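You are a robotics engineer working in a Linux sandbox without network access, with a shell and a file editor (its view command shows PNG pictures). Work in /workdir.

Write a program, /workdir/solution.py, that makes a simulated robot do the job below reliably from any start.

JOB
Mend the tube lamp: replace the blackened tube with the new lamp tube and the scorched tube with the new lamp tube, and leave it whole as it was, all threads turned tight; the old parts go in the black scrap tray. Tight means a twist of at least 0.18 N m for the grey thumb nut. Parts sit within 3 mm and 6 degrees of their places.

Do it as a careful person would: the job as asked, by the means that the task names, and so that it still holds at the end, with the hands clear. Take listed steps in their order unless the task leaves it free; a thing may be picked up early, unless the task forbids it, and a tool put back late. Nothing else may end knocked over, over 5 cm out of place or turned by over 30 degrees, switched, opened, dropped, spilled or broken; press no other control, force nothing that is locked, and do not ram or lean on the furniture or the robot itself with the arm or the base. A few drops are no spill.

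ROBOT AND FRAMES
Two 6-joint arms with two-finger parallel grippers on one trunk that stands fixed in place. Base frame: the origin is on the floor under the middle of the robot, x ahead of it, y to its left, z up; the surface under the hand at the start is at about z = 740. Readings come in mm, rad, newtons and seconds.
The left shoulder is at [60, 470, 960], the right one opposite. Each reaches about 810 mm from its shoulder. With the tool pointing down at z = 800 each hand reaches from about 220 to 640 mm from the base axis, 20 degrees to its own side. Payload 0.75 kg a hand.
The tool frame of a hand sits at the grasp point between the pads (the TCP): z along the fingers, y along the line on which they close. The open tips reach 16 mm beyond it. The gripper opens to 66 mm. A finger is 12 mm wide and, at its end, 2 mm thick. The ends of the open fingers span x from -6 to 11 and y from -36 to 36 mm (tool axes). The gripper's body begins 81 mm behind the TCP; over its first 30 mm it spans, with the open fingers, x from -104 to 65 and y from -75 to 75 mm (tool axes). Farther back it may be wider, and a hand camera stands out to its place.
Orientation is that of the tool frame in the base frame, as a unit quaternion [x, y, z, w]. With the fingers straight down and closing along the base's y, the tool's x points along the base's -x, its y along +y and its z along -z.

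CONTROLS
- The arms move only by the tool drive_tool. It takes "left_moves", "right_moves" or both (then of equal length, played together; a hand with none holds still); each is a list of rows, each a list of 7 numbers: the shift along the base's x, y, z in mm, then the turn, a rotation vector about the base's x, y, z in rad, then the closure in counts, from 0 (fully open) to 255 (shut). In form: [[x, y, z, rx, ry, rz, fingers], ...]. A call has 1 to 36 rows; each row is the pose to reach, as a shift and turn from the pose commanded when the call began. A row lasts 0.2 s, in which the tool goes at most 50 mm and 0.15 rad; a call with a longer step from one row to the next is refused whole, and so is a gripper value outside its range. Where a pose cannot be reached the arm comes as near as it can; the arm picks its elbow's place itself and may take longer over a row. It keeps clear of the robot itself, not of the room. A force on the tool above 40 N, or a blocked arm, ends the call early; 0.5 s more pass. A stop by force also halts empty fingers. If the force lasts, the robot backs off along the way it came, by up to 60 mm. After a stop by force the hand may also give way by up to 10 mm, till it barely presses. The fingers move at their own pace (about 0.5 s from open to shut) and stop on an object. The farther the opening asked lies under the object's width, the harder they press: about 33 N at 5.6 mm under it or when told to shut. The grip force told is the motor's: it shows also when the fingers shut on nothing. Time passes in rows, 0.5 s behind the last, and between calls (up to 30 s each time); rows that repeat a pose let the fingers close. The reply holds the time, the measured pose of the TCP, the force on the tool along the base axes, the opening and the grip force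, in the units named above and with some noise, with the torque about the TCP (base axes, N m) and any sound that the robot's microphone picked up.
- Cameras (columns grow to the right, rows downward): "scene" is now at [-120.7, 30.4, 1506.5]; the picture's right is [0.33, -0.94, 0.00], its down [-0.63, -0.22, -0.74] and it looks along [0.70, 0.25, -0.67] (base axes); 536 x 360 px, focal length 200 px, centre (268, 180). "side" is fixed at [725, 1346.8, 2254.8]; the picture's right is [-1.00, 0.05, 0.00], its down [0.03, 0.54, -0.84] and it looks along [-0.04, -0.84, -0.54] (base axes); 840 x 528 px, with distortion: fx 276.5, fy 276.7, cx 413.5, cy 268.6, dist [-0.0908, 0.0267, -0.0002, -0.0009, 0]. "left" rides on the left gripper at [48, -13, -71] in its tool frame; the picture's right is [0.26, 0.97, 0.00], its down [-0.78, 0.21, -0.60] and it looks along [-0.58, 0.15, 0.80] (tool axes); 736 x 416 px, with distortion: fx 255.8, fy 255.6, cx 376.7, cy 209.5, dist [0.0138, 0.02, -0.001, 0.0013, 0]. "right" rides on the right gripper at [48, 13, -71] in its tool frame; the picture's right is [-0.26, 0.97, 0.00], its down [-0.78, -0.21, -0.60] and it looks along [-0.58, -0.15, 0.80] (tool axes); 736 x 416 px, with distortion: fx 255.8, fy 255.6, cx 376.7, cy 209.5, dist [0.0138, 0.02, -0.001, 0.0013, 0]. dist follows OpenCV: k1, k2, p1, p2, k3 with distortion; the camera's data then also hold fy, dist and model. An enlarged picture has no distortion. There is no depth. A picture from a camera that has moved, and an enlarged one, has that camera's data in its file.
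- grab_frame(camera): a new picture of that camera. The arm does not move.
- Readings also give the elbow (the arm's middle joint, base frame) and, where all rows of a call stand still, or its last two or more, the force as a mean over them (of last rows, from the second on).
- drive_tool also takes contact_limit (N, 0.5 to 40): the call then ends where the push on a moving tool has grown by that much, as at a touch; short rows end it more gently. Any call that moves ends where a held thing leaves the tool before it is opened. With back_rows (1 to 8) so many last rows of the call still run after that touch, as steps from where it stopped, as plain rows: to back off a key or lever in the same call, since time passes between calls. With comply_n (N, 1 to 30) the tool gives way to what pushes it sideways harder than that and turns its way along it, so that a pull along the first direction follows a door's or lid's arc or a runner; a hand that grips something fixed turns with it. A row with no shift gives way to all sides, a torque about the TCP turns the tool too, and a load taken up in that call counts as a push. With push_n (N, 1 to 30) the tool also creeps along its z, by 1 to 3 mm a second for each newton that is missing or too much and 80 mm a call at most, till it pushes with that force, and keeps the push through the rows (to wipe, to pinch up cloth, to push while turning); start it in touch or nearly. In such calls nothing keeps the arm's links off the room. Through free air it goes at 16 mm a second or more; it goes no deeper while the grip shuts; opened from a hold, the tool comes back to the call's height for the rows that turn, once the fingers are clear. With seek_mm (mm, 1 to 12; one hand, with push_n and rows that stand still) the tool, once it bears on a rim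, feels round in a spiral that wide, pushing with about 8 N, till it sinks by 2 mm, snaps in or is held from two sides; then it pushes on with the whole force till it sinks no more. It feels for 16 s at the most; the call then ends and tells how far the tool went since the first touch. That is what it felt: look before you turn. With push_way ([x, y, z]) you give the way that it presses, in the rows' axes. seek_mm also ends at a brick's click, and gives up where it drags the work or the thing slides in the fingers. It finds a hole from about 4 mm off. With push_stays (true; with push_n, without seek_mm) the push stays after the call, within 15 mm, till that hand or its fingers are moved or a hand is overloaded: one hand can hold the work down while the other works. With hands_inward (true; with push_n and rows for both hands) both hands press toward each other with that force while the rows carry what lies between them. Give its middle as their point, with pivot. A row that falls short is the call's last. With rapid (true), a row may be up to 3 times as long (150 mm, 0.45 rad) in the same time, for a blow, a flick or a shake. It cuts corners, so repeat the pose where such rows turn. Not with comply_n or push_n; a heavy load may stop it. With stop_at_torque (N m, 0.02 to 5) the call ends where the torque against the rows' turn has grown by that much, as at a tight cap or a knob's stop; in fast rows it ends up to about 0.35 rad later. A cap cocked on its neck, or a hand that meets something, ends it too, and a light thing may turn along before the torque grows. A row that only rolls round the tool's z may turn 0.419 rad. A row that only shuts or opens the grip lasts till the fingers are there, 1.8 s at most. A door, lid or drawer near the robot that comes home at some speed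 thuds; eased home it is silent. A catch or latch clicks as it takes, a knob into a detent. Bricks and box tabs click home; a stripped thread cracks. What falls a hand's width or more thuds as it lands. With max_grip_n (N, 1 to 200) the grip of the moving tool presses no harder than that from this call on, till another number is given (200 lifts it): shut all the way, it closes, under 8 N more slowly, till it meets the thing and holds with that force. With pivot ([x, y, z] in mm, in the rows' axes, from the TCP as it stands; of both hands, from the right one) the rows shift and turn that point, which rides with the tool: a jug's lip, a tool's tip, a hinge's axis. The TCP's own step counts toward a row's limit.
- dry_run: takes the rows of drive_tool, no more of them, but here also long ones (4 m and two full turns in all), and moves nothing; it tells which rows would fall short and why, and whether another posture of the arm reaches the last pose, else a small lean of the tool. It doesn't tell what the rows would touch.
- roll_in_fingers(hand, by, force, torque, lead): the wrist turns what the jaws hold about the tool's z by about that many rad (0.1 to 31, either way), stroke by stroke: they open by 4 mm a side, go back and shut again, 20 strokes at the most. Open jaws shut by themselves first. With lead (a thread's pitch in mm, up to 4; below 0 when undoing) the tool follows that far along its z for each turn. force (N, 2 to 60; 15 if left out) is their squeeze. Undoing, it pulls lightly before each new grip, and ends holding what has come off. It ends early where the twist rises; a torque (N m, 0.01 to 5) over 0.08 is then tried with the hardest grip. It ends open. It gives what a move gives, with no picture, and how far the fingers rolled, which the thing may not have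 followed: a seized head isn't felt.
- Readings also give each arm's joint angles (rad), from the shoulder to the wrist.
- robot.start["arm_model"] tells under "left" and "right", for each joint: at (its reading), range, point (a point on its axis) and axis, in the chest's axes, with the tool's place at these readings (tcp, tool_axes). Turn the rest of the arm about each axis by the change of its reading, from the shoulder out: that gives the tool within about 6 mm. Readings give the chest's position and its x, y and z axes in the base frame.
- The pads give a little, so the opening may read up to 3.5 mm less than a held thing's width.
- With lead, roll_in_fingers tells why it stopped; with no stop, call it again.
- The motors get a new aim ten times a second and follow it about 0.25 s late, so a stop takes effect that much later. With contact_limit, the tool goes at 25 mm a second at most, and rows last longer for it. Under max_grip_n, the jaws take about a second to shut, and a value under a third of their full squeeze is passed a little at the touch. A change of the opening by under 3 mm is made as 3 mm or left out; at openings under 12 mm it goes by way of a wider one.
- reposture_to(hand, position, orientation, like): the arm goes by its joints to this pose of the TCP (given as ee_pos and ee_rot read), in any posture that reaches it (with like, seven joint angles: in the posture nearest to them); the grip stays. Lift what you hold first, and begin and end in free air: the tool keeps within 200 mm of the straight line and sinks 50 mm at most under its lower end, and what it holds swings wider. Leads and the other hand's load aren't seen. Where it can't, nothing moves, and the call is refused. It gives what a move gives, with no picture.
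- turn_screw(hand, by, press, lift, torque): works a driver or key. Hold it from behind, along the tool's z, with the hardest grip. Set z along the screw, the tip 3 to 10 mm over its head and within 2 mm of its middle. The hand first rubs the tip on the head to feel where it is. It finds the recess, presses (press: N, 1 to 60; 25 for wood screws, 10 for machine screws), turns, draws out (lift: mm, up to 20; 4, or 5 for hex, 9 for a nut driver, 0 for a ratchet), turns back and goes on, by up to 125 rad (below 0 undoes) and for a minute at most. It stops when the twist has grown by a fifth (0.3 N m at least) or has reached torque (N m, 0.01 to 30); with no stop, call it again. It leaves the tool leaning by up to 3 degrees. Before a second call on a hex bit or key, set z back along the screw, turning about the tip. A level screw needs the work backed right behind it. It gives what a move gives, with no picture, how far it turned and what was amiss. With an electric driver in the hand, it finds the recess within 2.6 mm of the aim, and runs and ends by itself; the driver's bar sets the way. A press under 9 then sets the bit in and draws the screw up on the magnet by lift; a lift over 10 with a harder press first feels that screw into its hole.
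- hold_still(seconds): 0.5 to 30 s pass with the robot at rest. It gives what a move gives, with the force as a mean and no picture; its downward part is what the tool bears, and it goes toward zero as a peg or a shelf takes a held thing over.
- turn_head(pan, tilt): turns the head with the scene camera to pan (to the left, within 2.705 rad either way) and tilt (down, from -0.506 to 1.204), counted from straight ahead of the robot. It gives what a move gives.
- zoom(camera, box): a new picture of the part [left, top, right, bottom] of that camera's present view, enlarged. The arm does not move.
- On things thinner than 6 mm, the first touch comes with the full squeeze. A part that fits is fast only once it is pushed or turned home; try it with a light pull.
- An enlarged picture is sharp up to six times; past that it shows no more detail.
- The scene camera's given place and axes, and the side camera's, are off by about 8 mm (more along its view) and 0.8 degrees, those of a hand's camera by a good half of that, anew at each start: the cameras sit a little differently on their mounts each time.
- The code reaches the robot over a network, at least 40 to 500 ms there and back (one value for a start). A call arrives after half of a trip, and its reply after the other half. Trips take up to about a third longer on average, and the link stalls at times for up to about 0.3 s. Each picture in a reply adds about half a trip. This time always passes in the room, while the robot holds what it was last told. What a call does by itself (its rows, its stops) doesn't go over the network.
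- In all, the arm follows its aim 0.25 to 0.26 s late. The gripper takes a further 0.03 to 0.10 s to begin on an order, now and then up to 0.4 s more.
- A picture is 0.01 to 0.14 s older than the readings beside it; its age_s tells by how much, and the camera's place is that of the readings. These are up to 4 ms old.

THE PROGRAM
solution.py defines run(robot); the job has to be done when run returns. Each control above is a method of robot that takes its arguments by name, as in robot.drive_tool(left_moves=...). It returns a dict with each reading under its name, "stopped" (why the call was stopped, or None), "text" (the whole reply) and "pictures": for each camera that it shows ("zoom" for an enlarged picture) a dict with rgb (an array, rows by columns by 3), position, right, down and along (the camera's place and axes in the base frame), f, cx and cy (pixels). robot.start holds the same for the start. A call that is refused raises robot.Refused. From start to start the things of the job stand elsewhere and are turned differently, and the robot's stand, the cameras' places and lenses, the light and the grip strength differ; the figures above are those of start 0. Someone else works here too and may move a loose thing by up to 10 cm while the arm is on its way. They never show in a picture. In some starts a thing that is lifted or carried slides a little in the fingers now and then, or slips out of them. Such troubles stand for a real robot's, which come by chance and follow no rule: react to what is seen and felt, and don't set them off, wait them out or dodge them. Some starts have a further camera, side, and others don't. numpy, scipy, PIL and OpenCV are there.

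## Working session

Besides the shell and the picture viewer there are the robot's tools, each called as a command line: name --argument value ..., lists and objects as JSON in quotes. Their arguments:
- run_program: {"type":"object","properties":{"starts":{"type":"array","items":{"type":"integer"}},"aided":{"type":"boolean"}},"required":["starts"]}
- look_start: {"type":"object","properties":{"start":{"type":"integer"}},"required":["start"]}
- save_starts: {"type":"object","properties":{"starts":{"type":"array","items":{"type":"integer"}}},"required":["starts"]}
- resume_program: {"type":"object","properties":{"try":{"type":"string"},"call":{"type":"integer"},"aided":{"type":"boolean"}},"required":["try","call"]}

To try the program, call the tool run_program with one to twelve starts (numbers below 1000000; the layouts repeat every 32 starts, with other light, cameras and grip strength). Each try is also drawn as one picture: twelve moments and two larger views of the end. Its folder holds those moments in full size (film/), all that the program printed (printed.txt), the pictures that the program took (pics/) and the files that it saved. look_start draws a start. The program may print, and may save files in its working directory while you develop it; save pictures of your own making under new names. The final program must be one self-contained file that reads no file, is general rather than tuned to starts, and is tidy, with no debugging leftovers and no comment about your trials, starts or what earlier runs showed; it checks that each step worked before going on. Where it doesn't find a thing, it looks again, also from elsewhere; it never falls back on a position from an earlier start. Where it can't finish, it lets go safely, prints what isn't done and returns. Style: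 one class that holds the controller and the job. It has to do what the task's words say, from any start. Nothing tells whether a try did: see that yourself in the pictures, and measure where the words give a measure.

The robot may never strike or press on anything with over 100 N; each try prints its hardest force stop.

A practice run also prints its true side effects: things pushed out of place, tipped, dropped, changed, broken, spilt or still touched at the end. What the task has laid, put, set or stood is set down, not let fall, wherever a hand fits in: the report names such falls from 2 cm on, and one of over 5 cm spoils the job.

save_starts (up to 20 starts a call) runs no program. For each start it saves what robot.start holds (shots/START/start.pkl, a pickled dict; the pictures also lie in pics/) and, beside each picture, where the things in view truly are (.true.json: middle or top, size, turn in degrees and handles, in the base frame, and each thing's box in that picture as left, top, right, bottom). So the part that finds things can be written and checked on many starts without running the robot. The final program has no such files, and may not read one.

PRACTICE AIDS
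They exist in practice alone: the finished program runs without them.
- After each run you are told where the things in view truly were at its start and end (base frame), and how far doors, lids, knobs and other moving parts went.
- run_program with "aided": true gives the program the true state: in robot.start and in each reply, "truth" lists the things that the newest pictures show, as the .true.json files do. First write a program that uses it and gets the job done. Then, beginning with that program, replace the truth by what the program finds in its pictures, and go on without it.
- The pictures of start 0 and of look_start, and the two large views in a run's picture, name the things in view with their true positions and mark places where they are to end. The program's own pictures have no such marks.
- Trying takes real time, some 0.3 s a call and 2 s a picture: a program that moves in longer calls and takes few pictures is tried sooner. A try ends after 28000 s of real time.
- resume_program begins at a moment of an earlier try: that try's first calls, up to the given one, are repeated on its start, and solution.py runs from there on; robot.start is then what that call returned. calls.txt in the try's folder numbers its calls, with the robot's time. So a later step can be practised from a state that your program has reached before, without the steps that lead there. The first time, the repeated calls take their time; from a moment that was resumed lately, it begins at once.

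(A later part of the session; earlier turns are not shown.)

```bash
cd /workdir && cat src/g_job.py
```

```text
    # ---- the lamp as a whole

    def drag_lamp(self, goal):
        """Slide the closed lamp over the table by its handle, which takes most of its weight."""
        lamp = self.lamp
        arm, grip = self.choose_grip(self.hood, resting(lamp), goal)
        self.close_in(arm, lamp, grip, 40)
        self.hood.pose = lamp.pose
        self.grasp(arm, self.hood)
        target = shift(z=lamp.pose[2, 3] - goal[2, 3]) @ goal @ inverse(arm.held)
        try:
            self.move(arm, shift(z=4) @ self.tool(arm), speed=15, free=False, force=7 * Z)
            self.show(arm, "unloaded", lamp.pose @ inverse(arm.held))  #D
            extra = np.zeros(6)
            for _ in range(3):
                aim = shift(*extra[:2], 4) @ about(target[:3, 3], rotation(extra[5] * Z)) @ target
                self.move(arm, aim, speed=35, spin=0.15, free=False, force=7 * Z)
                rest = difference(target, self.tool(arm))
                self.show(arm, f"dragged {np.degrees(rest[5]):.1f}", target)  #D
                if norm(rest[:2]) < 5 and abs(rest[5]) < 0.04:
                    break
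                extra += np.clip(0.7 * rest, -np.array([10, 10, 0, 0, 0, 0.03]), [10, 10, 0, 0, 0, 0.03])
            self.move(arm, shift(z=target[2, 3] - 1 - self.tool(arm)[2, 3]) @ self.tool(arm), speed=15, free=False)
        finally:
            lamp.pose = self.tool(arm) @ arm.held
        self.let_go(arm, 26)
        self.move(arm, shift(z=60) @ self.tool(arm), speed=60)
        if not self.refine(arm, lamp, 40, (10, 10, 2.5, 0.5, 0.5, 6)):
            self.find(arm, lamp)
        self.park(arm)

    def make_plate(self, name, shape, box, grip_level, **handling):
        return make_thing(name, shape, box, self.lamp.pose, squeeze=200, mounted=True, slip=(5, 0.7, 3, 1.5, 3, 1),
                          grips=[pinch(grip_level * Z, heading, lean) for heading in (0, 180) for lean in LEANS],
                          tilts=TILTS, slopes=SLOPES, shuns=(self.stock, self.scrap), share=0.68, **handling)

    def arrange_bench(self):
        """Bring the lamp to where the arms can work on it, if it isn't there, and choose places for its plates."""
        self.hood = self.make_plate("hood", hood_model(), HOOD_BOX, 119, width=17.5, floors=(0, -88.5), way=HOOD_WAY,
                                    bare=open_lamp(reflector=True), covered=closed_lamp())
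        self.reflector = self.make_plate("reflector", reflector_model(), REFLECTOR_BOX, 88.5, width=7.2,
                                         floors=(0, 30, -37.5, -57), way=REFLECTOR_WAY,
                                         bare=open_lamp(range(4)), covered=self.hood.bare)
        self.home = self.lamp.pose
        for stay in (50, 150, 250, 1e4):
            plan = self.plan_bench(stay)
            print("plan", None if plan.lamp is None else difference(plan.lamp, resting(self.lamp)), plan.hood[:2, 3], plan.gap, plan.spare)  #D
            if plan.lamp is None:
                break
            self.attempt(self.drag_lamp, plan.lamp)
        self.hood.place = plan.hood
        self.reflector.place = self.reflector_place()

    def put_lamp_home(self):
        for _ in range(3):
            off = difference(self.home @ shift(y=33), resting(self.lamp) @ shift(y=33))
            if norm(off[:2]) < 20 and abs(off[5]) < 0.14:
                break
            self.attempt(self.drag_lamp, self.home)

    def hold_lamp(self, socket, brace):
        """Press the lamp onto the table with the right hand, and brace it by so many N toward its rear."""
        arm, lamp = self.right, self.lamp
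        self.hover(arm, lamp, inverse(lamp.pose) @ self.aimed(arm, apply(lamp.pose, [70, 50, 95]), 230), 44)
        grip = self.holder_grip(socket, brace)
        if grip is None:
            return self.park(arm)
        self.travel(arm, shift(z=45) @ lamp.pose @ grip)
        self.refine(arm, lamp, 12, (3, 3, 2, 0.4, 0.4, 1))
        self.grip(arm, 0, 200)
        self.move(arm, shift(z=8) @ lamp.pose @ grip, speed=50)
        self.settle(arm, shift(z=8) @ lamp.pose @ grip, 1.2)
        self.move(arm, shift(z=-3) @ lamp.pose @ grip, speed=20, free=False)
        self.press(arm, -23 * Z)
        self.press(arm, -23 * Z + brace * lamp.pose[:3, 1])
        self.show(arm, "holding", lamp.pose @ shift(*grip[:3, 3]))  #D
        if norm(difference(self.tool(arm), lamp.pose @ grip)[:3]) > 14:
            raise InterruptedError("the right hand slid off the lamp")

    def hold_harder(self):
        """Have the right hand, if it is on the lamp, bear down and brace it against a push as hard as it safely can."""
        arm, ahead = self.right, self.lamp.pose[:3, 1]
        if arm.give.any():
            down = 23 + np.clip(33 - norm(self.reading["right_wrist_force"]), 0, 9)
            brace = min(10, 5800 / (waist_lever(arm, self.tool(arm), ahead) + 1))
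            self.move(arm, self.tool(arm), free=False, force=-down * Z - brace * ahead)
            self.show(arm, f"harder {down:.0f} {brace:.0f}", self.lamp.pose)  #D

    def release_lamp(self):
        """Take the left hand out of the way, and then the right one off the lamp."""
        self.park(self.left)
        self.relax(self.right)
        self.move(self.right, shift(z=30) @ self.tool(self.right), speed=60)

    # ---- nuts

    def make_nut(self, side):
        """The nut on one side of the lamp, with the arm that turns it: the left one unless the right reaches better."""
        left, right = np.minimum(self.nut_margins(self.lamp.pose, side), 0.2)
        return make_thing("nut", nut_model(), NUT_BOX, self.lamp.pose, width=NUT_WIDTH, squeeze=25, mounted=True,
                          slip=(2, 1, 2, 1, 1, 0.1), floors=(0, FLANGE + 3), swing=0, side=side, height=0.0,
                          arm=self.right if right > left + 0.01 else self.left)

    def stud(self, arm, side):
        return facing(arm, self.lamp.pose @ shift(side * STUD_X, 0, FLANGE))

    def plan_strokes(self, nut):
        """The headings between which the wrist can turn on a nut's stud."""
        arm, headings = nut.arm, np.arange(-178, 179, 2.0)
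        poses = np.array([self.stud(arm, nut.side) @ turn(Z, heading) @ NUT_GRIP for heading in headings])
        first, *_, last = headings[abs(solve(arm, poses)[:, 5] - arm.offsets[5]) < JOINT_HIGH[5] - 0.04]
        return Record(arm=arm, side=nut.side, first=first, last=last, span=(last - first) / 360, grip=NUT_GRIP)

    def on_stud(self, plan, heading, height):
        return self.stud(plan.arm, plan.side) @ shift(z=height) @ turn(Z, heading) @ plan.grip

    def from_stud(self, plan, heading):
        """Where the nut in the fingers is from the stud's foot."""
        return (self.tool(plan.arm) - self.on_stud(plan, heading, 0))[:3, 3]

    def stroke(self, plan, start, end, height, rise=0.0):
        """Joint angles that carry the fingers round the stud."""
        count = int(abs(end - start) / 22) + 3
        shares = np.cumsum(np.minimum(np.minimum(np.arange(1, count + 1), np.arange(count, 0, -1)), 2.5))
        return [solve(plan.arm, self.on_stud(plan, start + s * (end - start), height + s * rise)) - plan.arm.offsets
                for s in shares / shares[-1]]

    def check_nut(self, nut):
        """Raise InterruptedError unless the fingers have closed on the nut."""
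        arm = nut.arm
        if abs(self.width(arm) - nut.width) > 3.5:
            nut.pose, nut.mounted = self.stud(arm, nut.side), nut.height < 4 or self.width(arm) > 8
            raise InterruptedError("the fingers missed the nut")

    def nut_comes_off(self, nut, plan, heading):
        """Pull on the nut, farther if in doubt, and take it off its stud unless the lamp's side comes up with it."""
        arm, lamp, stud = plan.arm, self.lamp, [plan.side * STUD_X, 0, FLANGE]
        height = self.from_stud(plan, heading)[2]
        for lift in (8, 16):
            self.move(arm, self.on_stud(plan, heading, height + lift), speed=30, free=False)
            view, rise = self.look(arm), self.from_stud(plan, heading)[2] - height
            hanging = about(-plan.side * 132 * X, rotation(-plan.side * rise / 254 * Y))
            fit = best_of(locate(view, lamp.shape, resting(lamp) @ tilt, (4, 4, 5, 1.5, 2, 1.5), 15)
                          for tilt in (shift(), hanging))
            gap = rise - (apply(fit.pose, stud) - apply(lamp.pose, stud))[2]
            self.show(arm, f"pulled: gap {gap:.1f} rise {rise:.1f} share {fit.share:.2f} {fit.support:.0f} {fit.spread[2]:.1f}", self.stud(arm, plan.side))  #D
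            if gap < 1.6 or abs(gap - rise / 2) > 1.6:
                break
        nut.mounted = gap < max(rise / 2, 2)
        if nut.mounted:
            self.move(arm, self.on_stud(plan, heading, height), speed=30, free=False)
        else:
            arm.thing, arm.held = nut, inverse(plan.grip)
            self.move(arm, self.on_stud(plan, heading, 30), speed=40)
            self.play(arm, self.stroke(plan, heading, 0, 30), rapid=True)
        return not nut.mounted

    def undo_nut(self, nut):
        """Turn a nut off its stud; it ends in the fingers."""
        plan = self.plan_strokes(nut)
        arm, lamp = plan.arm, self.lamp
        self.close_in(arm, lamp, inverse(lamp.pose) @ self.on_stud(plan, 0, nut.height + 1), 44)
        self.play(arm, self.stroke(plan, 0, plan.first, nut.height + 1), rapid=True)
        while nut.height < 11:
            self.refine(arm, lamp, 12, (2, 2, 1, 0.3, 0.3, 1))
            self.settle(arm, self.on_stud(plan, plan.first, nut.height), 1.2)
            self.play(arm, 0.0, self.stroke(plan, plan.first, plan.last, nut.height, plan.span),
                      rapid=True, max_grip_n=25)
            self.show(arm, f"undone {nut.height + plan.span:.2f}", self.stud(arm, nut.side))  #D
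            self.check_nut(nut)
            nut.height += plan.span
            if nut.height > 4 and self.nut_comes_off(nut, plan, plan.last):
                return
            self.play(arm, 44.0, self.stroke(plan, plan.last, plan.first, nut.height), rapid=True)
        raise RuntimeError("a nut doesn't come off")

    def take_nut(self, nut):
        """Get a nut squarely into the fingers; one that can only be had at a slant is first moved to a better place."""
        arm = nut.arm
        for _ in range(3):
            if not arm.thing:
                nut.pose = facing(arm, nut.pose)
                self.hover(arm, nut, NUT_GRIP @ shift(z=-70), 44)
                nut.pose = facing(arm, nut.pose)
                self.pick(arm, nut, self.nut_grip(nut))
            if arm.held[2, 2] < -0.97:
                arm.held = shift(*arm.held[:3, 3]) @ turn(Y, 180)
                return
            self.put_down(arm, self.nut_place(arm))
        raise InterruptedError("the nut can't be taken squarely")

    def remove_nut(self, nut):
        if nut.mounted:
            self.undo_nut(nut)
        self.take_nut(nut)
        self.put_down(nut.arm, self.nut_place(nut.arm))
        self.set_loose(nut, True)
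        self.park(nut.arm)

    def find_stud(self, plan):
        """Set the nut down on the stud's end, each time at the likeliest spot left; tell whether it sinks over it."""
        arm, spots = plan.arm, lattice((-4, -4, 0), (4, 4, 0), 0.25)
        odds, drift, top = bell(spots, 1.3), ZERO, 10.4
        for _ in range(14 + 5 * self.tries):
            spot = spots[odds.argmax()]
            self.settle(arm, shift(*spot - drift) @ self.on_stud(plan, plan.last, top + 4), 0.5)
            self.show(arm, f"over stud {self.from_stud(plan, plan.last)} for {spot[:2]}", self.on_stud(plan, plan.last, 0))  #D
            self.move(arm, shift(*spot - drift) @ self.on_stud(plan, plan.last, 4.3), speed=12, free=False)
            landed = self.from_stud(plan, plan.last)
            self.show(arm, f"on stud {landed}", self.on_stud(plan, plan.last, 0))  #D
            if landed[2] < top - 2.5:
                return True
            top = max(top, landed[2])
            landed[2] = 0
            odds *= 1 - 0.95 * bell(spots - landed, 0.9)
            drift = drift + 0.4 * (landed - spot)
        return False

    def start_nut(self, nut):
        """Set a nut on its stud and turn it once; tell whether it holds."""
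        plan = self.plan_strokes(nut)
        arm, lamp = plan.arm, self.lamp
        self.take_nut(nut)
        self.hover(arm, lamp, inverse(lamp.pose) @ self.on_stud(plan, 0, 45))
        self.move(arm, self.on_stud(plan, 0, 18), speed=50)
        self.fix_held(arm)
        self.refine(arm, lamp, 12, (3, 3, 2, 0.4, 0.4, 1))
        self.play(arm, self.stroke(plan, 0, plan.last, 18), rapid=True)
        self.fix_held(arm)
        self.refine(arm, lamp, 12, (2, 2, 1, 0.3, 0.3, 1))
        plan.grip = shift(*-(NUT_GRIP @ arm.held)[:3, 3]) @ NUT_GRIP
        if not self.find_stud(plan):
            self.play(arm, self.on_stud(plan, plan.last, 30), self.stroke(plan, plan.last, 0, 30), rapid=True)
            return False
        self.play(arm, self.stroke(plan, plan.last, plan.first, 2.3, -plan.span), rapid=True)
        self.show(arm, "started", self.on_stud(plan, plan.first, 0))  #D
        if self.nut_comes_off(nut, plan, plan.first):
            return False
        nut.height = 5.5
        self.set_loose(nut, False)
        self.leave_nut(arm)
        return True

    def leave_nut(self, arm):
        self.let_go(arm, 20)
        self.move(arm, shift(z=45) @ self.tool(arm), speed=60, free=False)

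    def run_nut_down(self, nut):
        """Turn a nut down its stud with a light grip, which slips before the thread can suffer."""
        plan = self.plan_strokes(nut)
        arm, lamp, heading = plan.arm, self.lamp, 0
        self.close_in(arm, lamp, inverse(lamp.pose) @ self.on_stud(plan, 0, nut.height + 1), 44)
        for _ in range(int(nut.height / plan.span) + 1):
            self.play(arm, 44.0, self.stroke(plan, heading, plan.last, nut.height + 1), rapid=True)
            self.refine(arm, lamp, 12, (2, 2, 1, 0.3, 0.3, 1))
            self.settle(arm, self.on_stud(plan, plan.last, nut.height), 1.2)
            self.grip(arm, 0, 12)
            self.check_nut(nut)
            top, nut.height, heading = nut.height, max(nut.height - plan.span, 0), plan.first
            try:
                self.play(arm, self.stroke(plan, plan.last, plan.first, top, nut.height - top), rapid=True)
            except InterruptedError:
                break
            self.show(arm, f"done up {top - plan.span:.2f} twist {self.twist(arm):.2f}", self.stud(arm, nut.side))  #D
            if self.twist(arm) > 0.11:
                break
        self.leave_nut(arm)

    def tighten_nut(self, nut):
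        """Turn a nut on in small steps with the full grip; tell whether it has got tight.

        The wrist's friction blurs the twist, so only what holds over three steps in a row counts."""
        plan = self.plan_strokes(nut)
        arm, lamp = plan.arm, self.lamp
        self.close_in(arm, lamp, inverse(lamp.pose) @ self.on_stud(plan, 15, 0.5), 44)
< truncated lines 277-392 >
...      for x in (-40, 40, 0):
            self.hover(arm, lamp, pinch([x, 30, 170], 90, 15), OPEN)
            view = self.look(arm)
            for k, socket in enumerate(SOCKETS):
                points = [[s * 7.2, y, 4] for s in SIDES for y in range(-53, -29, 3)]
                colours.setdefault(k, []).extend(sample(view, apply(lamp.pose @ socket, points)))
            if min(map(len, colours.values())) > 10:
                shades = np.array([np.percentile(colours[k], 35, axis=0) for k in range(4)])
                order = np.argsort(shades.mean(1))
                print("shades", shades.ravel())  #D
                if shades[order[1]].mean() < 0.8 * shades[order[2]].mean():
                    self.park(arm)
                    return sorted(order[:2], key=lambda k: tint(shades[k]).sum())
        raise RuntimeError("the spent tubes can't be told from the sound ones")

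    def sight_tube(self, socket):
        """Look afresh at the tube in the left hand, whose plug may be hidden, and at the lamp, which it may drag."""
        arm = self.left
        arm.thing.shape = tube_model(with_plug=False)
        self.fix_held(arm)
        arm.thing.shape = tube_model()
        dragged = levelled(self.tool(arm) @ arm.held, ZERO) @ inverse(SOCKETS[socket])
        self.refine(arm, self.lamp, 15, (4, 4, 2, 0.5, 0.5, 1.5), dragged)

    def tube_offset(self, socket, point=ZERO):
        """Where a point of the tube in the left hand is now seen from its seat."""
        self.sight_tube(socket)
        return apply(inverse(self.lamp.pose @ SOCKETS[socket]) @ self.tool(self.left) @ self.left.held, point) - point

    def at_socket(self, socket, *offset):
        return self.lamp.pose @ SOCKETS[socket] @ shift(*offset) @ inverse(self.left.held)

    def draw_out(self, tube, force=ZERO):
        """Take the tube in the left hand from its socket out of the lamp, once it is seen to have come free."""
        arm, ahead, socket = self.left, self.lamp.pose[:3, 1], tube.socket
        tube.socket, tube.mounted = None, True
        for limit in (-4, -12):
            depth = (self.tool(arm) - self.at_socket(socket, 0, -18, 0))[:3, 3] @ ahead
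            self.move(arm, shift(*-depth * ahead) @ self.tool(arm), speed=10 + 20 * self.tries, free=False, force=force)
            offset = self.tube_offset(socket)
            self.show(arm, f"pulled {offset}", self.lamp.pose)  #D
            self.tubes("pulled")  #D
            if offset[1] > limit:
                raise InterruptedError(f"the {tube.name} is still in its socket")
            if offset[1] < -15:
                break
        tube.socket, tube.mounted, tube.level = socket, False, TABLE + 21
        self.move(arm, self.at_socket(socket, 0, -18, 0), speed=15, free=False)
        self.settle(arm, self.at_socket(socket, 0, -18, 0), 1.5)
        tube.socket = None
        self.move(arm, self.at_socket(socket, 0, -18, 30), self.at_socket(socket, 0, -18, 70), speed=40)

    def pull_tube(self, tube, socket):
        arm, lamp = self.left, self.lamp
        self.hold_lamp(socket, 4)
        self.close_in(arm, lamp, SOCKETS[socket] @ BASE_GRIP, 44)
        self.filled.discard(socket)
        lamp.shape = open_lamp(self.filled)
        tube.pose = lamp.pose @ SOCKETS[socket] @ tube.droop
        self.grasp(arm, tube)
        tube.socket = socket
        self.draw_out(tube, -4 * Z)
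        self.release_lamp()

    def hand_over(self, tube):
        """The right hand takes the tube by its glass, from the side away from the left hand."""
        giver, taker = self.left, self.right
        self.travel(taker, HANDOVER @ GLASS_GRIP @ shift(z=-150))
        self.grip(taker, 56)
        self.travel(giver, HANDOVER @ inverse(giver.held))
        self.fix_held(giver)
        tube.pose = self.tool(giver) @ giver.held
        for back, reach in ((90, 70), (35, 25)):
            self.move(taker, tube.pose @ GLASS_GRIP @ shift(z=-back), speed=60)
            view = self.look(taker)
            fit = locate(view, tube.shape, tube.pose, np.array((10, 10, 10, 3, 3, 3)) * back / 90, reach)
            self.debug("offered", view, tube.shape, fit, tube.pose)  #D
            if fit.share < 0.5:
                raise InterruptedError(f"the right hand doesn't see the {tube.name}")
            tube.pose = fit.pose
        self.move(taker, tube.pose @ GLASS_GRIP, speed=30)
        self.settle(taker, tube.pose @ GLASS_GRIP, 1.2)
        self.show(taker, "at glass", tube.pose @ GLASS_GRIP)  #D
        if abs(self.grip(taker, 0, 15) - GLASS_WIDTH) > 3.5:
            self.grip(taker, 56)
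            self.move(taker, self.tool(taker) @ shift(z=-100), speed=60)
            raise InterruptedError(f"the right hand missed the {tube.name}")
        taker.thing, giver.thing, tube.width = tube, None, self.width(taker)
        taker.held = between_pads(inverse(self.tool(taker)) @ tube.pose @ turn(Y, 180))
        self.grip(giver, 50)
        self.move(giver, self.tool(giver) @ shift(z=-70), speed=60)
        self.park(giver)

    def retrieve_tube(self, tube):
        """Pick up an old tube that has come to lie somewhere, with the hand that reaches it better."""
        tube.width = BASE_WIDTH
        self.find(min(self.arms, key=lambda arm: norm(tube.pose[:3, 3] - arm.shoulder)), tube)
        options = [(self.right, pinch([0, -12, -7], heading, lean)) for lean in (0, 25) for heading in (90, -90)]
        arm, grip = max(options + [(self.left, BASE_GRIP)],
                        key=lambda option: min(self.lifted_margin(option[0], resting(tube) @ option[1]), 0.1))
        self.park(self.arms[arm is self.left])
        self.pick(arm, tube, grip)

    def discard_tube(self, tube, socket, lane):
        if tube.mounted:
            self.pull_tube(tube, socket)
        if not self.holder_of(tube):
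            self.retrieve_tube(tube)
        if self.left.thing:
            self.hand_over(tube)
        arm, tray = self.right, self.scrap
        self.fix_held(arm)
        self.find(arm, tray)
        lies = [tray.pose @ shift(24 * lane, 0, 14) @ turn(Z, yaw) @ shift(y=63) for yaw in (0, 180)]
        self.put_down(arm, max(lies, key=lambda lie: self.margin(arm, lie @ inverse(arm.held))), 9)
        self.set_loose(tube, True)
        self.find(arm, tray)
        ends = apply(inverse(tray.pose) @ tube.pose, [[0, -140, 0], [0, 13, 0]])
        print("   in the tray", ends.ravel())  #D
        if (abs(ends) > [46, 100, 27]).any():
            raise InterruptedError(f"the {tube.name} doesn't lie in the scrap tray")
        self.park(arm)

    def push_tube_home(self, socket):
        """Push the tube, more briskly each time, till it is heard to snap in or withstands a light pull."""
        arm, start, fast = self.left, self.lamp.pose, False
        for beyond in (0, 4, 7, 10, 12, 14, 17, 20):
            ahead = self.lamp.pose[:3, 1]
            if beyond == 4:
                self.hold_harder()
            if beyond:
                self.move(arm, self.at_socket(socket, 0, -8, 0), speed=10, free=False)
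                fast = self.tube_offset(socket)[1] > -3.5
            force = min(10 + beyond / 5, 5500 / (waist_lever(arm, self.tool(arm), ahead) + 1))
            self.shove(arm, self.at_socket(socket, 0, -1, 0), (beyond + 1) * ahead, force * ahead - 2 * Z)
            self.sight_tube(socket)
            self.show(arm, f"push {beyond} {(inverse(self.lamp.pose @ SOCKETS[socket]) @ self.tool(arm) @ arm.held)[:3, 3]}", self.lamp.pose)  #D
            self.show(self.right, "      holder", self.lamp.pose)  #D
            if fast or "snap" in self.replies:
                return
            if abs(difference(self.lamp.pose, start)[5]) > 0.1:
                break
        raise InterruptedError("the new tube doesn't latch")

    def tube_droops(self, socket):
        """A tube that hasn't latched creeps out of its socket and droops."""
        view = self.look(self.left)
        seat = locate(view, self.lamp.shape, self.lamp.pose, (4, 4, 2, 0.5, 0.5, 1.5), 15).pose @ SOCKETS[socket]
        shape = tube_model(with_plug=False)
        fit = best_of(locate(view, shape, pose, (1, 2, 0.7, 1.5, 0.5, 1), 8) for pose in (seat, seat @ DROOP))
        offset = inverse(seat) @ fit.pose
        print("   seated?", offset[:3, 3], np.degrees(rotvec(offset)), round(fit.score))  #D
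        return fit.score > 10 and offset[1, 3] < -2.5 and rotvec(offset)[0] > 0.035

    def enter_socket(self, tube, socket):
        """Lead the plug into its socket, which leaves it little play in height; the aim learns from each miss."""
        arm, aim, plug = self.left, ZERO, 13 * Y
        self.hover(arm, self.lamp, SOCKETS[socket] @ shift(0, -18, 70) @ inverse(arm.held))
        self.move(arm, self.at_socket(socket, 0, -18, 32), speed=50)
        self.sight_tube(socket)
        self.settle(arm, self.at_socket(socket, 0, -18, 30), 1.2)
        tube.socket = socket
        self.move(arm, self.at_socket(socket, 0, -18, 1), speed=25)
        self.sight_tube(socket)
        for x, z, _ in np.tile(NUDGES * [1.5, 0.8, 0], (2, 1)):
            target = np.array([x, 0, z + 0.3])
            self.move(arm, self.at_socket(socket, *target + aim - 21 * Y), speed=20, free=False)
            for y, gain in ((-14, 0.8), (-6, 0.4)):
                self.move(arm, self.at_socket(socket, *target + aim + y * Y), speed=10, free=False)
                offset = self.tube_offset(socket, plug)
                self.show(arm, f"entering {offset} aim {aim}", self.lamp.pose)  #D
                aim = np.clip(aim - gain * (offset - target) * [1, 0, 1], -4, 4)
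            if offset[1] > -9:
                self.move(arm, self.at_socket(socket, 0, -1, 0), speed=10, free=False, force=5 * self.lamp.pose[:3, 1])
                if self.tube_offset(socket)[1] > -5:
                    return
        raise InterruptedError("the new tube doesn't enter its socket")

    def fit_tube(self, tube, socket):
        arm, lamp = self.left, self.lamp
        if not tube.mounted:
            if not arm.thing:
                self.pick(arm, tube, BASE_GRIP)
                self.move(arm, within_reach(arm, shift(z=100) @ self.tool(arm)))
            self.hold_lamp(socket, -4)
            self.replies = ""
            self.enter_socket(tube, socket)
            self.push_tube_home(socket)
            tube.mounted, tube.socket = True, None
            self.let_go(arm, 13)
            self.move(arm, shift(z=25) @ self.tool(arm), speed=50)
            self.tubes("let go")  #D
        else:
            self.hover(arm, lamp, shift(z=25) @ SOCKETS[socket] @ BASE_GRIP, 44)
        droops = self.tube_droops(socket)
        self.set_loose(tube, False)
        self.move(arm, shift(z=35) @ self.tool(arm), speed=50)
        self.release_lamp()
        if droops:
            tube.droop = DROOP
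            self.pull_tube(tube, socket)
            raise InterruptedError("the new tube didn't stay in")
        self.filled.add(socket)
        lamp.shape = open_lamp(self.filled)

    # ---- the job

    def holder_of(self, thing):
        return next((arm for arm in self.arms if arm.thing is thing), None)

    def set_loose(self, thing, loose):
        """Note whether a thing lies about on the table."""
        self.loose = [other for other in self.loose if other is not thing] + [thing] * loose

    def withdraw(self, arm):
        """Take a hand off the work; it keeps what it carries."""
        if arm.thing and arm.thing.socket is not None:
            self.draw_out(arm.thing)
        elif not arm.thing or arm.thing.mounted:
            self.let_go(arm, 13 if self.reading[arm.name + "_finger_force"] > 3 and self.width(arm) > 4 else 0)
        here = self.tool(arm)
        self.move(arm, within_reach(arm, shift(z=max(900 - here[2, 3], 5)) @ here), speed=50, free=False)
        if not arm.thing or not hasattr(arm.thing, "grips"):
            self.park(arm)

    def stand_back(self):
        """Withdraw both hands; the right one goes first if the left can't."""
        try:
            self.withdraw(self.left)
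        except InterruptedError:
            self.withdraw(self.right)
            self.withdraw(self.left)
        else:
            self.withdraw(self.right)

    def attempt(self, step, *arguments):
        """Do a step; after a mishap, stand back and try again."""
        for count in range(8):
            self.tries = count
            try:
                if count:
                    self.stand_back()
                return step(*arguments)
            except InterruptedError as mishap:
                print("Trying again:", mishap)
        raise RuntimeError("a step failed again and again")

    def open_up(self):
        self.nuts = [self.make_nut(side) for side in SIDES]
        for nut in self.nuts:
            self.attempt(self.remove_nut, nut)
        self.checkpoint("nuts")  #D
        for plate in (self.hood, self.reflector):
            self.attempt(self.remove_plate, plate)

    def change_tubes(self):
        spares = [self.make_tube("new tube", self.stock.pose @ slot) for slot in SLOTS]
        self.loose += spares
        sockets = self.attempt(self.spent_sockets)
        for name, socket, spare, lane in zip(("blackened tube", "scorched tube"), sockets, spares, SIDES):
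            old = self.make_tube(name, self.lamp.pose @ SOCKETS[socket])
            old.mounted = True
            self.attempt(self.discard_tube, old, socket, lane)
            self.attempt(self.fit_tube, spare, socket)
            self.checkpoint(name[:5])  #D
        for arm in self.arms:
            self.park(arm)

    def close_up(self):
        for plate in (self.reflector, self.hood):
            self.attempt(self.refit_plate, plate)
            self.checkpoint(plate.name)  #D
        for nut in self.nuts:
            self.attempt(self.refit_nut, nut)

    def give_up(self):
        """Lay down what the hands carry and take them clear."""
        for step in (self.stand_back, *[partial(self.lay_aside, arm) for arm in self.arms]):
            try:
                step()
            except TROUBLES as trouble:
                print("While letting go:", trouble)

    def lay_aside(self, arm):
        if arm.thing:
            self.put_down(arm, self.bare_place(arm))
        self.park(arm)

    def mend(self):
        steps = [(self.survey, "find the lamp"), (self.map_table, "find the trays"), (self.arrange_bench, "make room"),
                 (self.open_up, "open the lamp"), (self.change_tubes, "change the tubes"),
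                 (self.close_up, "close the lamp"), (self.put_lamp_home, "put the lamp back in its place")]
        for k, (step, _) in enumerate(steps):
            try:
                step()
                self.checkpoint(step.__name__)  #D
            except TROUBLES as trouble:
                traceback.print_exc(file=sys.stdout)  #D
                print(f"Stopped because {trouble}. Not done: {'; '.join(words for _, words in steps[k:])}.")
                return self.give_up()
        print("The lamp is mended.")
```

```bash
cd /workdir && sed -n 272,395p src/g_job.py
```

```text
        The wrist's friction blurs the twist, so only what holds over three steps in a row counts."""
        plan = self.plan_strokes(nut)
        arm, lamp = plan.arm, self.lamp
        self.close_in(arm, lamp, inverse(lamp.pose) @ self.on_stud(plan, 15, 0.5), 44)
        self.move(arm, self.on_stud(plan, 10, 0.5))
        idle, twists, reached = max(self.twist(arm), 0), [0, 0], 0
        self.grip(arm, 0, 200)
        self.check_nut(nut)
        for heading in range(8, -50, -2):
            self.move(arm, self.on_stud(plan, heading, 0.5), free=False)
            twists.append(self.twist(arm) - idle)
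            reached = max(reached, min(twists[-3:]))
            self.show(arm, f"tighten {heading:.1f} twist {twists[-1]:.2f} idle {idle:.2f}", self.stud(arm, nut.side))  #D
            if reached >= FIRM:
                break
        if reached < 0.12 and self.nut_comes_off(nut, plan, heading):
            raise InterruptedError("the nut has come off its thread")
        self.leave_nut(arm)
        return reached >= TIGHT

    def refit_nut(self, nut):
        """A false start cocks the nut in the fingers, so it is then laid down and taken anew."""
        for _ in range(2):
            if nut.mounted or self.start_nut(nut):
                break
            self.put_down(nut.arm, self.nut_place(nut.arm))
        else:
            raise InterruptedError("the nut doesn't take the thread")
        for _ in range(4):
            self.run_nut_down(nut)
            if self.tighten_nut(nut):
                return self.park(nut.arm)
        raise InterruptedError("the nut doesn't get tight")

    # ---- hood and reflector

    def remove_plate(self, plate):
        arm = self.holder_of(plate)
        place = resting(self.hood) @ shift(z=52) if plate.place is None else plate.place
        if not arm:
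            arm, grip = self.choose_grip(plate, resting(self.lamp) if plate.mounted else plate.pose, place)
            if plate.mounted:
                self.close_in(arm, self.lamp, grip, plate.width + 22)
                plate.pose = self.lamp.pose
                self.grasp(arm, plate)
                plate.mounted, self.lamp.shape = False, plate.bare
                self.move(arm, shift(z=24) @ self.tool(arm), shift(z=60) @ self.tool(arm), speed=25, free=False)
                self.fix_held(arm)
            else:
                self.pick(arm, plate, grip)
        self.put_down(arm, place)
        self.set_loose(plate, True)
        self.park(arm)

    def plate_sits(self, arm, plate):
        """Take the hand up from a plate, and see on the way whether it lies level and all the way down."""
        lamp = shift(z=arm.rise) @ resting(self.lamp)
        for _ in range(3):
            self.move(arm, shift(z=23) @ self.tool(arm), speed=60)
            view = self.look(arm)
            part = self.askew(view, plate, locate(view, plate.shape, lamp, (4, 4, 3, 1, 1.5, 1.5), 12), lamp)
            block(view, apply(part.pose, corners(*np.array(plate.box) + [[-1, -1, 25], [1, 1, -14]])))
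            frame = locate(view, open_lamp(), lamp, (2, 2, 1, 0.3, 0.3, 1), 12)
            offset = about(-90 * Z, inverse(frame.pose) @ part.pose)
            offset = np.r_[offset[:3, 3], np.degrees(rotvec(offset))]
            print("   sits", offset[:3], offset[3:], frame.spread[:3], part.spread[:3], f"{frame.share:.2f} {frame.support:.0f} {part.share:.2f}")  #D
            self.tubes("sits", "lamp " + plate.name)  #D
            if part.share > 0.7 and (abs(offset) < 1.7 + 1.5 * (frame.spread + part.spread)).all():
                return True
        return False

    def seat_plate(self, arm, plate, nudge):
        """Lead a plate along its way into the seat; tell whether it went all the way down."""
        self.fix_held(arm)
        seat = levelled(self.lamp.pose, FLANGE * Z) @ shift(*nudge)
        goals = [seat @ pose @ inverse(arm.held) for pose, _, _ in plate.way]
        self.move(arm, goals[0], speed=25, free=False)
        self.settle(arm, goals[0], 0.7)
        self.show(arm, f"lead {about(-90 * Z, inverse(seat) @ self.tool(arm) @ arm.held)[:3, 3]}", seat)  #D
        for goal, (_, push, slack) in list(zip(goals, plate.way))[1:]:
            self.move(arm, goal, speed=12, spin=0.1, free=False, force=seat[:3, :3] @ push)
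            o = about(-90 * Z, inverse(seat) @ self.tool(arm) @ arm.held); self.show(arm, f"way {o[:3, 3]} {np.degrees(rotvec(o))} short {self.tool(arm)[2, 3] - goal[2, 3]:.1f}", seat)  #D
            if self.tool(arm)[2, 3] > goal[2, 3] + slack:
                self.move(arm, shift(z=5) @ goals[0], speed=25, free=False)
                return False
        return True

    def refit_plate(self, plate):
        """Put a plate back. It hides the lamp from the hand, so the lamp is looked at beforehand."""
        lamp = self.lamp
        if self.holder_of(plate) or norm((plate.pose - lamp.pose)[:2, 3]) < 130:
            self.remove_plate(plate)
        arm, grip = self.choose_grip(plate, plate.pose, resting(lamp))
        self.hover(arm, lamp, shift(z=45) @ grip, plate.width + 22)
        rise = arm.rise
        self.pick(arm, plate, grip)
        seated = lamp.pose @ inverse(arm.held)
        if self.margin(arm, seated) < -0.02 or seated[2, 2] > -0.79:
            raise InterruptedError(f"the {plate.name} needs a better grip")
        self.travel(arm, shift(z=55) @ seated)
        if not any(self.seat_plate(arm, plate, nudge) for nudge in 1.4 * NUDGES):
            raise InterruptedError(f"the {plate.name} doesn't go down")
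        self.let_go(arm)
        plate.level, arm.rise = TABLE, rise
        self.set_loose(plate, False)
        if not self.plate_sits(arm, plate):
            raise InterruptedError(f"the {plate.name} doesn't sit in its place")
        plate.mounted, lamp.shape = True, plate.covered
        self.park(arm)

    # ---- tubes

    def make_tube(self, name, pose):
        return make_thing(name, tube_model(), TUBE_BOX, pose, width=BASE_WIDTH, squeeze=200, slip=(0.7, 4, 4, 4, 1, 1),
                          floors=(14, 80), swing=180, tilts=[-10 * X, 10 * X], droop=shift())

    def spent_sockets(self):
        """The sockets of the blackened and of the scorched tube, told by the colour of the glass near the base."""
        arm, lamp, colours = self.left, self.lamp, {}
        for x in (-40, 40, 0):
            self.hover(arm, lamp, pinch([x, 30, 170], 90, 15), OPEN)
            view = self.look(arm)
            for k, socket in enumerate(SOCKETS):
```

```bash
cd /workdir && cat src/d_ctl.py
```

```text
# ---------------------------------------------------------------- the controller and the job

# A mishap after which a step is tried again raises InterruptedError; the other troubles end the job.
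TROUBLES = (InterruptedError, RuntimeError, ValueError, LookupError)
OPEN = 66.0
TIGHT, FIRM = 0.24, 0.30
CARRY_LEVEL = 935.0
SWEEPS = {"left": [(420, 720), (600, 620), (420, 500), (600, 380), (430, 300), (440, 150), (430, 0)],
          "right": [(420, -450), (600, -300), (420, -200), (620, -60), (430, -40), (440, 120)]}
STANDING = (6, 6, 2.5, 0.5, 0.5, 2)
HANDOVER = shift(370, 0, 1080) @ turn(Y, 10) @ turn(X, -90)
BASE_GRIP = pinch([0, -12, -7], 90, 25)
GLASS_GRIP = turn(Y, 180) @ pinch([0, -65, -6], 90, 20)
DROOP = shift(y=-3) @ turn(X, 3.5)
NUT_GRIP = pinch([0, 0, 3], 0)
LEANS = (0, 10, -10, 20, -20, 30)
NUDGES = np.array([ZERO, ZERO, Y, -Y, X, -X])
TILTS = [angle * axis for axis in (X, Y) for angle in (-16, -6, 6, 16)]
SLOPES = [turn(axis, angle) for axis in unit(np.array([X, X + Y, Y, Y - X])) for angle in (-42, -22, 22, 42)]

# The ways into the seats: poses, each with a push and with how far above it the plate may come to a halt.
# The reflector goes in by one corner, and is squared by the seat's walls.
HOOD_WAY = [(tipped(0, -0.5, 36), ZERO, 0), (tipped(0, -0.5, 24), ZERO, 5), (tipped(0, -0.5, 14), ZERO, 5),
            (tipped(0, 0, -3), ZERO, 5.5)]
REFLECTOR_WAY = [(tipped(1.2, 1.2, 14, 2.7, 2), ZERO, 0), (tipped(1.2, 1.2, 5, 2.7, 2), ZERO, 2.7),
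                 (tipped(-1.5, 1.2, 5, 2.7, 2), -2.5 * X, 2.7), (tipped(-1, 1.2, 1, 2.7, -0.5), -1.5 * X, 5.5),
                 (tipped(0, -2, 1, 2.7), -3 * Y, 5.5), (tipped(0, -1, -3), -1.5 * Y, 5.5)]


def make_thing(name, shape, box, pose, **handling):
    """level: the height at which its frame rests; floors: where else it may land, over the table; swing: how far
    it may turn unseen; tilts: how it may lie askew; slopes: how it may lean on something after a fall;
    shuns: what it may be mistaken for; cover: how much of it a search has to see; share: how much of that has to
    match. handling: grips, width, squeeze, slip (in the fingers) and so on."""
    usual = dict(floors=(), swing=60, tilts=(), slopes=(), shuns=(), cover=0.33, share=0.55, mounted=False, socket=None)
    return Record(name=name, shape=shape, box=box, pose=pose, level=pose[2, 3], **{**usual, **handling})


def resting(thing):
    """Where a thing would be if it stood level on what it last rested on."""
    pose = levelled(thing.pose, thing.shape.centre)
    return shift(z=thing.level - pose[2, 3]) @ pose


def middle_of(thing, pose):
    return apply(pose, np.mean(thing.box, 0))


def size_of(thing):
    return norm(np.subtract(*thing.box)[:2])


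class Mender:
    def __init__(self, robot):
        self.robot = robot
        self.reading = robot.start
        self.left, self.right = self.make_arm("left", -1), self.make_arm("right", 1)
        self.arms = [self.left, self.right]
        self.lamp = self.hood = self.reflector = self.stock = self.scrap = None
        self.loose, self.nuts, self.filled = [], [], set(range(len(SOCKETS)))
        self.views = []
        self.replies = ""
        self.tries = 0

    def make_arm(self, name, sign):
        arm = Record(name=name, sign=sign, shoulder=np.array([60.0, -470.0 * sign, 960.0]), opening=OPEN,
                     thing=None, held=None, synced=False, rise=0.0, driven=np.zeros(6, bool),
                     offsets=np.zeros(6), way=np.zeros(6), give=np.zeros(6), bias=np.zeros((2, 6)))
        picture = self.robot.start["pictures"].get(name) or self.robot.grab_frame(camera=name)["pictures"][name]
        camera = shift(*picture["position"])
        camera[:3, :3] = Rotation.from_matrix(np.c_[picture["right"], picture["down"], picture["along"]]).as_matrix()
        arm.camera = inverse(self.read_pose(arm)) @ camera
        arm.command = self.joints(arm)
        return arm

    # ---- readings

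    def call(self, control, **arguments):
        try:
            self.reading = getattr(self.robot, control)(**arguments)
        except self.robot.Refused as refusal:
            raise InterruptedError(f"the robot refused {control} ({refusal})") from refusal
        self.replies += self.reading["text"]
        return self.reading

    def read_pose(self, arm):
        pose = shift(*self.reading[arm.name + "_ee_pos"])
        pose[:3, :3] = Rotation.from_quat(self.reading[arm.name + "_ee_rot"]).as_matrix()
        return pose

    def joints(self, arm):
        """The joints' readings, made finer with the TCP's."""
        q = np.array(self.reading[arm.name + "_joint angles"])[JOINTS]
        slope = jacobian(arm, q)[:3]
        rest = self.reading[arm.name + "_ee_pos"] - forward(arm, q)[:3, 3]
        return q + slope.T @ np.linalg.solve(slope @ slope.T + 4e4 * np.eye(3), rest)

    def width(self, arm):
        return self.reading[arm.name + "_gripper_width"]

    def tool(self, arm):
        """The tool's true pose, as far as the joints' offsets are known."""
        return forward(arm, self.joints(arm) + arm.offsets)

    def margin(self, arm, poses):
        """How far the arm stays from its limits (rad, or 100 mm of its reach) at a pose or at each of a stack."""
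        q = solve(arm, poses) - arm.offsets
        return np.minimum(np.minimum(q - JOINT_LOW, JOINT_HIGH - q).min(-1), (REACH - stretch(arm, poses)) / 100)

    def reach_margin(self, arm, poses):
        """Like margin, for only those limits that keep the hand from going farther out."""
        lift = solve(arm, poses)[..., 1] - arm.offsets[1]
        return np.minimum(JOINT_HIGH[1] - lift, (REACH - stretch(arm, poses)) / 100)

    def lifted_margin(self, arm, poses, lift=50):
        return np.minimum(self.margin(arm, poses), self.margin(arm, shift(z=lift) @ poses))

    # ---- motion

    def lag(self, arm, q, way):
        """How far each joint comes to rest from its command after moving the given way."""
        load = gravity(q)
        sag = [0.0005, 0.001, 0.007, 0, 0.0005, 0] + load * [0, 0.048, 0, 0, 0.015, 0]
        friction = [0.0025, 0.002, 0.004, 0.0025, 0.004, 0.0035] + abs(load) * [0, 0.03, 0.011, 0, 0, 0]
        return sag - way * friction + (arm.bias[0] * (1 - way) + arm.bias[1] * (1 + way)) / 2

    def commands(self, arm, path, force=(0, 0, 0)):
        """Joint commands that lead the joints along a path in spite of sag and friction, and end with a push."""
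        anchor = self.joints(arm)
        lag = anchor - arm.command + arm.give
        give = jacobian(arm, path[-1])[:3].T @ force / 1000 / STIFFNESS
        arm.driven = np.zeros(6, bool)
        result = []
        for q, share in zip(path, ease(len(path))):
            moved = abs(q - anchor) > 0.0012
            arm.way = np.where(moved, np.sign(q - anchor), arm.way)
            arm.driven |= moved
            lag = np.where(moved, self.lag(arm, q, arm.way), lag)
            anchor = np.where(moved, q, anchor)
            result.append(q - lag + arm.give + share * (give - arm.give))
        arm.give = give
        return result

    def send(self, arm, commands, openings=None, **options):
        """Play joint commands and openings as rows, in as many calls as that takes."""
        rows, last, swing = [], arm.command, 0.42 if options.get("rapid") else 0.14
        for q, opening in zip(commands, openings or [arm.opening] * len(commands)):
            step = difference(forward(arm, q), forward(arm, last))
            parts = int(max(norm(step[:3]) / 45, norm(step[3:]) / swing)) + 1
            rows += [(last + (q - last) * (k + 1) / parts, opening) for k in range(parts)]
            last = q
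        while rows:
            origin, moves, spin = forward(arm, arm.command), [], np.zeros(3)
            for q, opening in rows[:36]:
                step = difference(forward(arm, q), origin)
                if norm(step[3:]) > 1 and step[3:] @ spin < 0:
                    step[3:] -= 2 * np.pi * unit(step[3:])
                if moves and norm(step[3:] - spin) > 1.06 * swing:
                    break
                spin = step[3:]
                moves.append([*map(float, step), float(np.clip(255 * (1 - opening / OPEN), 0, 255))])
            reply = self.call("drive_tool", **{arm.name + "_moves": moves}, **options)
            (arm.command, arm.opening), rows = rows[len(moves) - 1], rows[len(moves):]
            stopped = self.arms if reply["stopped"] else [arm] * ("out of reach" in reply["text"])
            for each in stopped:
                each.command, each.give, each.synced = self.joints(each), np.zeros(6), False
            self.check_hold(arm)
            if stopped:
                raise InterruptedError(f"the {arm.name} arm was stopped")

    def check_path(self, arm, path):
        """Raise InterruptedError if a joint path would bring the hand up against the other one."""
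        gaps = hand_gaps([forward(arm, q + arm.offsets) for q in path], [self.tool(self.arms[arm is self.left])])
        if gaps.min() < 35: print("      gap", gaps.min().round())  #D
        if gaps.min() < min(14, gaps[0] - 3):
            raise InterruptedError("the hands are in each other's way")

    def check_hold(self, arm):
        """Raise InterruptedError if what the hand carried has left it."""
        thing = arm.thing
        if thing and self.width(arm) < thing.width - 5:
            thing.pose, arm.thing = self.tool(arm) @ arm.held, None
            raise InterruptedError(f"the {thing.name} slipped out of the fingers")

    def route(self, arm, start, goal, speed, spin):
        """Joint angles along a straight line, with the wrist turning the way that its limits allow."""
        q0, q1 = start + arm.offsets, solve(arm, goal)
        origin = forward(arm, q0)[:3, 3]
        count = int(np.ceil(5 * max(norm(goal[:3, 3] - origin) / speed, abs(q1 - q0)[[0, 3, 5]].max() / spin,
                                    norm(difference(goal, forward(arm, q0))[3:]) / spin))) + 2
        path = []
        for share in ease(count):
            q = q0 + share * (q1 - q0)
            pose = forward(arm, q)
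            pose[:3, 3] = origin + share * (goal[:3, 3] - origin)
            q += (solve(arm, pose) - q + np.pi) % (2 * np.pi) - np.pi
            end = JOINT_END if q[4] > JOINT_LOW[4] else np.inf  # with a straight wrist only the two rolls' sum counts
            path.append(np.clip(q - arm.offsets, -end, end))
        return path

    def move(self, arm, *goals, speed=140, spin=0.45, free=True, force=(0, 0, 0), **options):
        path = [self.joints(arm)]
        for goal in goals:
            path += self.route(arm, path[-1], goal, speed, spin)
        self.check_path(arm, path)
        self.send(arm, self.commands(arm, path[1:], force), **options)
        self.note(arm, path[-1], free)  #D
        if free:
            error = np.clip(self.joints(arm) - path[-1], -0.012, 0.012)
            for k, way in enumerate(SIDES):
                arm.bias[k] += 0.15 * error * (arm.driven & (arm.way == way))

    def settle(self, arm, goal, within):
        """Move till the hand rests at a goal. The joints stick and slip, so each further try is content with less."""
        for slack in 1 + 0.6 * np.arange(6):
            error = difference(goal, self.tool(arm)) / slack
            if norm(error[:3]) < within and norm(error[3:]) < 0.012:
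                break
            self.move(arm, goal, speed=30)

    def jump(self, arm, goal):
        """Go by the joints through free air; this also makes the command known."""
        q = solve(arm, goal) - arm.offsets
        command = self.commands(arm, [q])[0]
        pose = forward(arm, command)
        self.call("reposture_to", hand=arm.name, position=pose[:3, 3].tolist(),
                  orientation=Rotation.from_matrix(pose[:3, :3]).as_quat().tolist(),
                  like=np.insert(command, 2, 0).tolist())
        arm.command, arm.synced = command, True
        self.note(arm, q, "jump")  #D
        self.check_hold(arm)

    def travel(self, arm, goal):
        """Go to a goal by way of a level that clears everything on the table."""
        here = self.tool(arm)
        raised = [within_reach(arm, shift(z=max(CARRY_LEVEL - pose[2, 3], 0)) @ pose) for pose in (here, goal)]
        if not arm.synced:
            self.move(arm, raised[0])
            self.jump(arm, self.tool(arm))
        elif norm(goal[:2, 3] - here[:2, 3]) < 25 and norm(difference(goal, here)[3:]) < 0.3:
            raised = []
        self.move(arm, *[pose for pose in raised if pose[2, 3] < CARRY_LEVEL + 1], within_reach(arm, goal))

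    def play(self, arm, *parts, **options):
        """One call made of joint paths, of poses to go to slowly and of openings for the fingers."""
        path, openings, opening = [self.joints(arm)], [], arm.opening
        for part in parts:
            if np.isscalar(part):
                part, opening = path[-1:] * 2, part
            elif isinstance(part, np.ndarray):
                part = self.route(arm, path[-1], part, 40, 0.45)
            path += part
            openings += [opening] * len(part)
        self.send(arm, self.commands(arm, path[1:]), openings, **options)

    def press(self, arm, force):
        """Make the hand push with a force on what it touches, whatever it pushed with before."""
        q = self.joints(arm)
        slope = jacobian(arm, q)
        arm.way = np.clip(np.linalg.solve(slope, np.r_[unit(force), 0, 0, 0]) / 0.0003, -1, 1)
        arm.give = slope[:3].T @ force / 1000 / STIFFNESS
        goal = q - self.lag(arm, q, arm.way) + arm.give
        self.send(arm, [arm.command + share * (goal - arm.command) for share in ease(4)])

    def relax(self, arm):
        self.press(arm, np.zeros(3))

    def shove(self, arm, goal, beyond, force):
        """One brisk push: the hand is sent beyond a goal for a moment, and ends pushing there with a force."""
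        far, near = (solve(arm, pose) - arm.offsets for pose in (shift(*beyond) @ goal, goal))
        command = self.commands(arm, [far], force)[0]
        self.send(arm, [command] + [command + near - far] * 2)

    def twist(self, arm):
        """The torque, in N m, that holds the wrist back from where it was told to roll."""
        q = self.joints(arm)
        return (STIFFNESS * arm.way * (arm.command + self.lag(arm, q, arm.way) - q))[5]

    def grip(self, arm, opening, force=None):
        options = {} if force is None else {"max_grip_n": force}
        self.send(arm, [arm.command] * 2, [opening] * 2, **options)
        return self.width(arm)

    def park(self, arm):
        self.travel(arm, hand([290, -560 * arm.sign, 1060], 0))

    # ---- seeing

    def look(self, arm, masked=True):
        picture = self.robot.grab_frame(camera=arm.name)["pictures"][arm.name]
        tool = self.tool(arm)
        view = make_view(picture, tool @ arm.camera)
        view.arm, view.q, view.tool, view.width = arm, self.joints(arm), tool, self.width(arm)
        view.picture = picture  #D
        if masked:
            self.mask_fingers(view)
        return view

    def mask_fingers(self, view):
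        for hull in finger_hulls(view.width):
            block(view, apply(view.tool, hull))

    def calibrate_camera(self, arm, views, narrow):
        """Find how the camera sits on the hand from the edges of the open fingers.

        A view of them half shut tells the true fit from those that follow a wrong edge."""
        def refit(start):
            return track(views, shape, shift(), (6, 6, 6, 0.5, 0.5, 0.5), (8, 5, 3), start)

        def worth(fit):
            return fit.score + 3 * track([narrow], half_shut, fit.pose, (0.2, 0.2, 0.2, 0.05, 0.05, 0.05), (3,)).score

        shape, half_shut = finger_model(views[0].width), finger_model(narrow.width)
        for view in (*views, narrow):
            view.pose = arm.camera
        sight = unit(PAD - arm.camera[:3, 3])
        fit = max((refit(locate(view, fingers, shift(*depth * sight), (3, 3, 3, 0.6, 0.6, 0.6), 35).pose)
                   for view, fingers in ((views[0], shape), (views[-1], shape), (narrow, half_shut))
                   for depth in range(-16, 17, 8)), key=worth)
        fit = max((refit(fit.pose @ shift(0, y, z)) for y in (-2, 0, 2) for z in (-4, 0, 4)), key=worth)
        print(arm.name, "camera", (inverse(fit.pose) @ arm.camera)[:3, 3], round(fit.share, 2), round((worth(fit) - fit.score) / 3))  #D
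        arm.camera = inverse(fit.pose) @ arm.camera
        for view in views:
            view.pose = view.tool @ arm.camera
            self.mask_fingers(view)

    def calibrate_joints(self, fixes):
        """Fit the joints' offsets and the lamp's place to sightings of the lamp."""
        def residuals(x):
            lamp, offsets = on_table(*x[12:]), {"left": x[:6], "right": x[6:12]}
            rows = [x[:12] / 0.06]
            for arm, q, relative in fixes:
                seen = forward(arm, q + offsets[arm.name]) @ relative
                error = difference(lamp @ shift(z=FLANGE), seen @ shift(z=FLANGE))
                rows.append(np.r_[error[:3] / 1.5, error[3:] / 0.005])
            return np.concatenate(rows)
        start = np.r_[self.left.offsets, self.right.offsets, self.lamp.pose[:2, 3], yaw_of(self.lamp.pose)]
        x = least_squares(residuals, least_squares(residuals, start, loss="soft_l1").x, loss="cauchy", f_scale=2).x
        self.left.offsets, self.right.offsets, self.lamp.pose = x[:6], x[6:12], on_table(*x[12:])

    def viewpoints(self, arm, target, count, distances, floor):
        """Well spread tool poses from which the camera sees a point from above, clear of the fingers."""
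        random = np.random.default_rng(0)
        sight = unit(np.array([-0.3, -0.13 * arm.sign, 0.93]))
        across = unit(np.cross(target - arm.shoulder, Z))
        poses = []
        for lean in (20, 35, 50, 65):
            for _ in range(600):
                pose = (turn(across, random.uniform(-10, lean)) @ turn(np.cross(across, Z), random.uniform(-15, 15))
                        @ hand([0, 0, 0], random.uniform(-160, 160)))
                line_of_sight = pose[:3, :3] @ sight
                pose[:3, 3] = target - random.uniform(*distances) * line_of_sight - apply(pose, arm.camera[:3, 3])
                free = pose[2, 3] > floor and pose[0, 3] > 200
                if free and line_of_sight[2] < -0.55 and self.margin(arm, pose) > 0.08:
                    poses.append(pose)
            if len(poses) > 80:
                break
        if not poses:
            return []
        angles = np.array([solve(arm, pose) for pose in poses]) * [2, 2, 1.5, 1, 1, 0.5]
        chosen = [int(np.linalg.norm(angles - angles.mean(0), axis=1).argmin())]
        while len(chosen) < min(count, len(poses)):
            chosen.append(int(np.linalg.norm(angles[:, None] - angles[chosen], axis=2).min(1).argmax()))
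        return [poses[k] for k in sorted(chosen, key=lambda k: angles[k, 5])]

    def aimed(self, arm, target, distance):
        """A tool pose from which the camera sees a point between the fingers, from as high above as it can."""
        sight = unit(np.array([-0.36, -0.13 * arm.sign, 0.92]))
        outward = np.degrees(np.arctan2(*(target - arm.shoulder)[1::-1]))
        for lean in range(-20, 60, 5):
            pose = hand([0, 0, 0], outward, lean)
            pose[:3, 3] = target - apply(pose, arm.camera[:3, 3] + distance * sight)
            if self.margin(arm, pose) > 0.1:
                return pose
        return None

    def overlook(self, arm):
        """Views of the table on an arm's side, with which the hand's camera is also calibrated."""
        poses = [self.aimed(arm, np.array([*target, TABLE + 50]), 460) for target in SWEEPS[arm.name]]
        views = []
        for pose in poses:
            if pose is not None and pose[2, 3] > 980:
                self.jump(arm, pose)
                views.append(self.look(arm, masked=False))
        self.grip(arm, 20)
        narrow = self.look(arm, masked=False)
        self.grip(arm, OPEN)
        self.park(arm)
        self.calibrate_camera(arm, views, narrow)
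        return views
```

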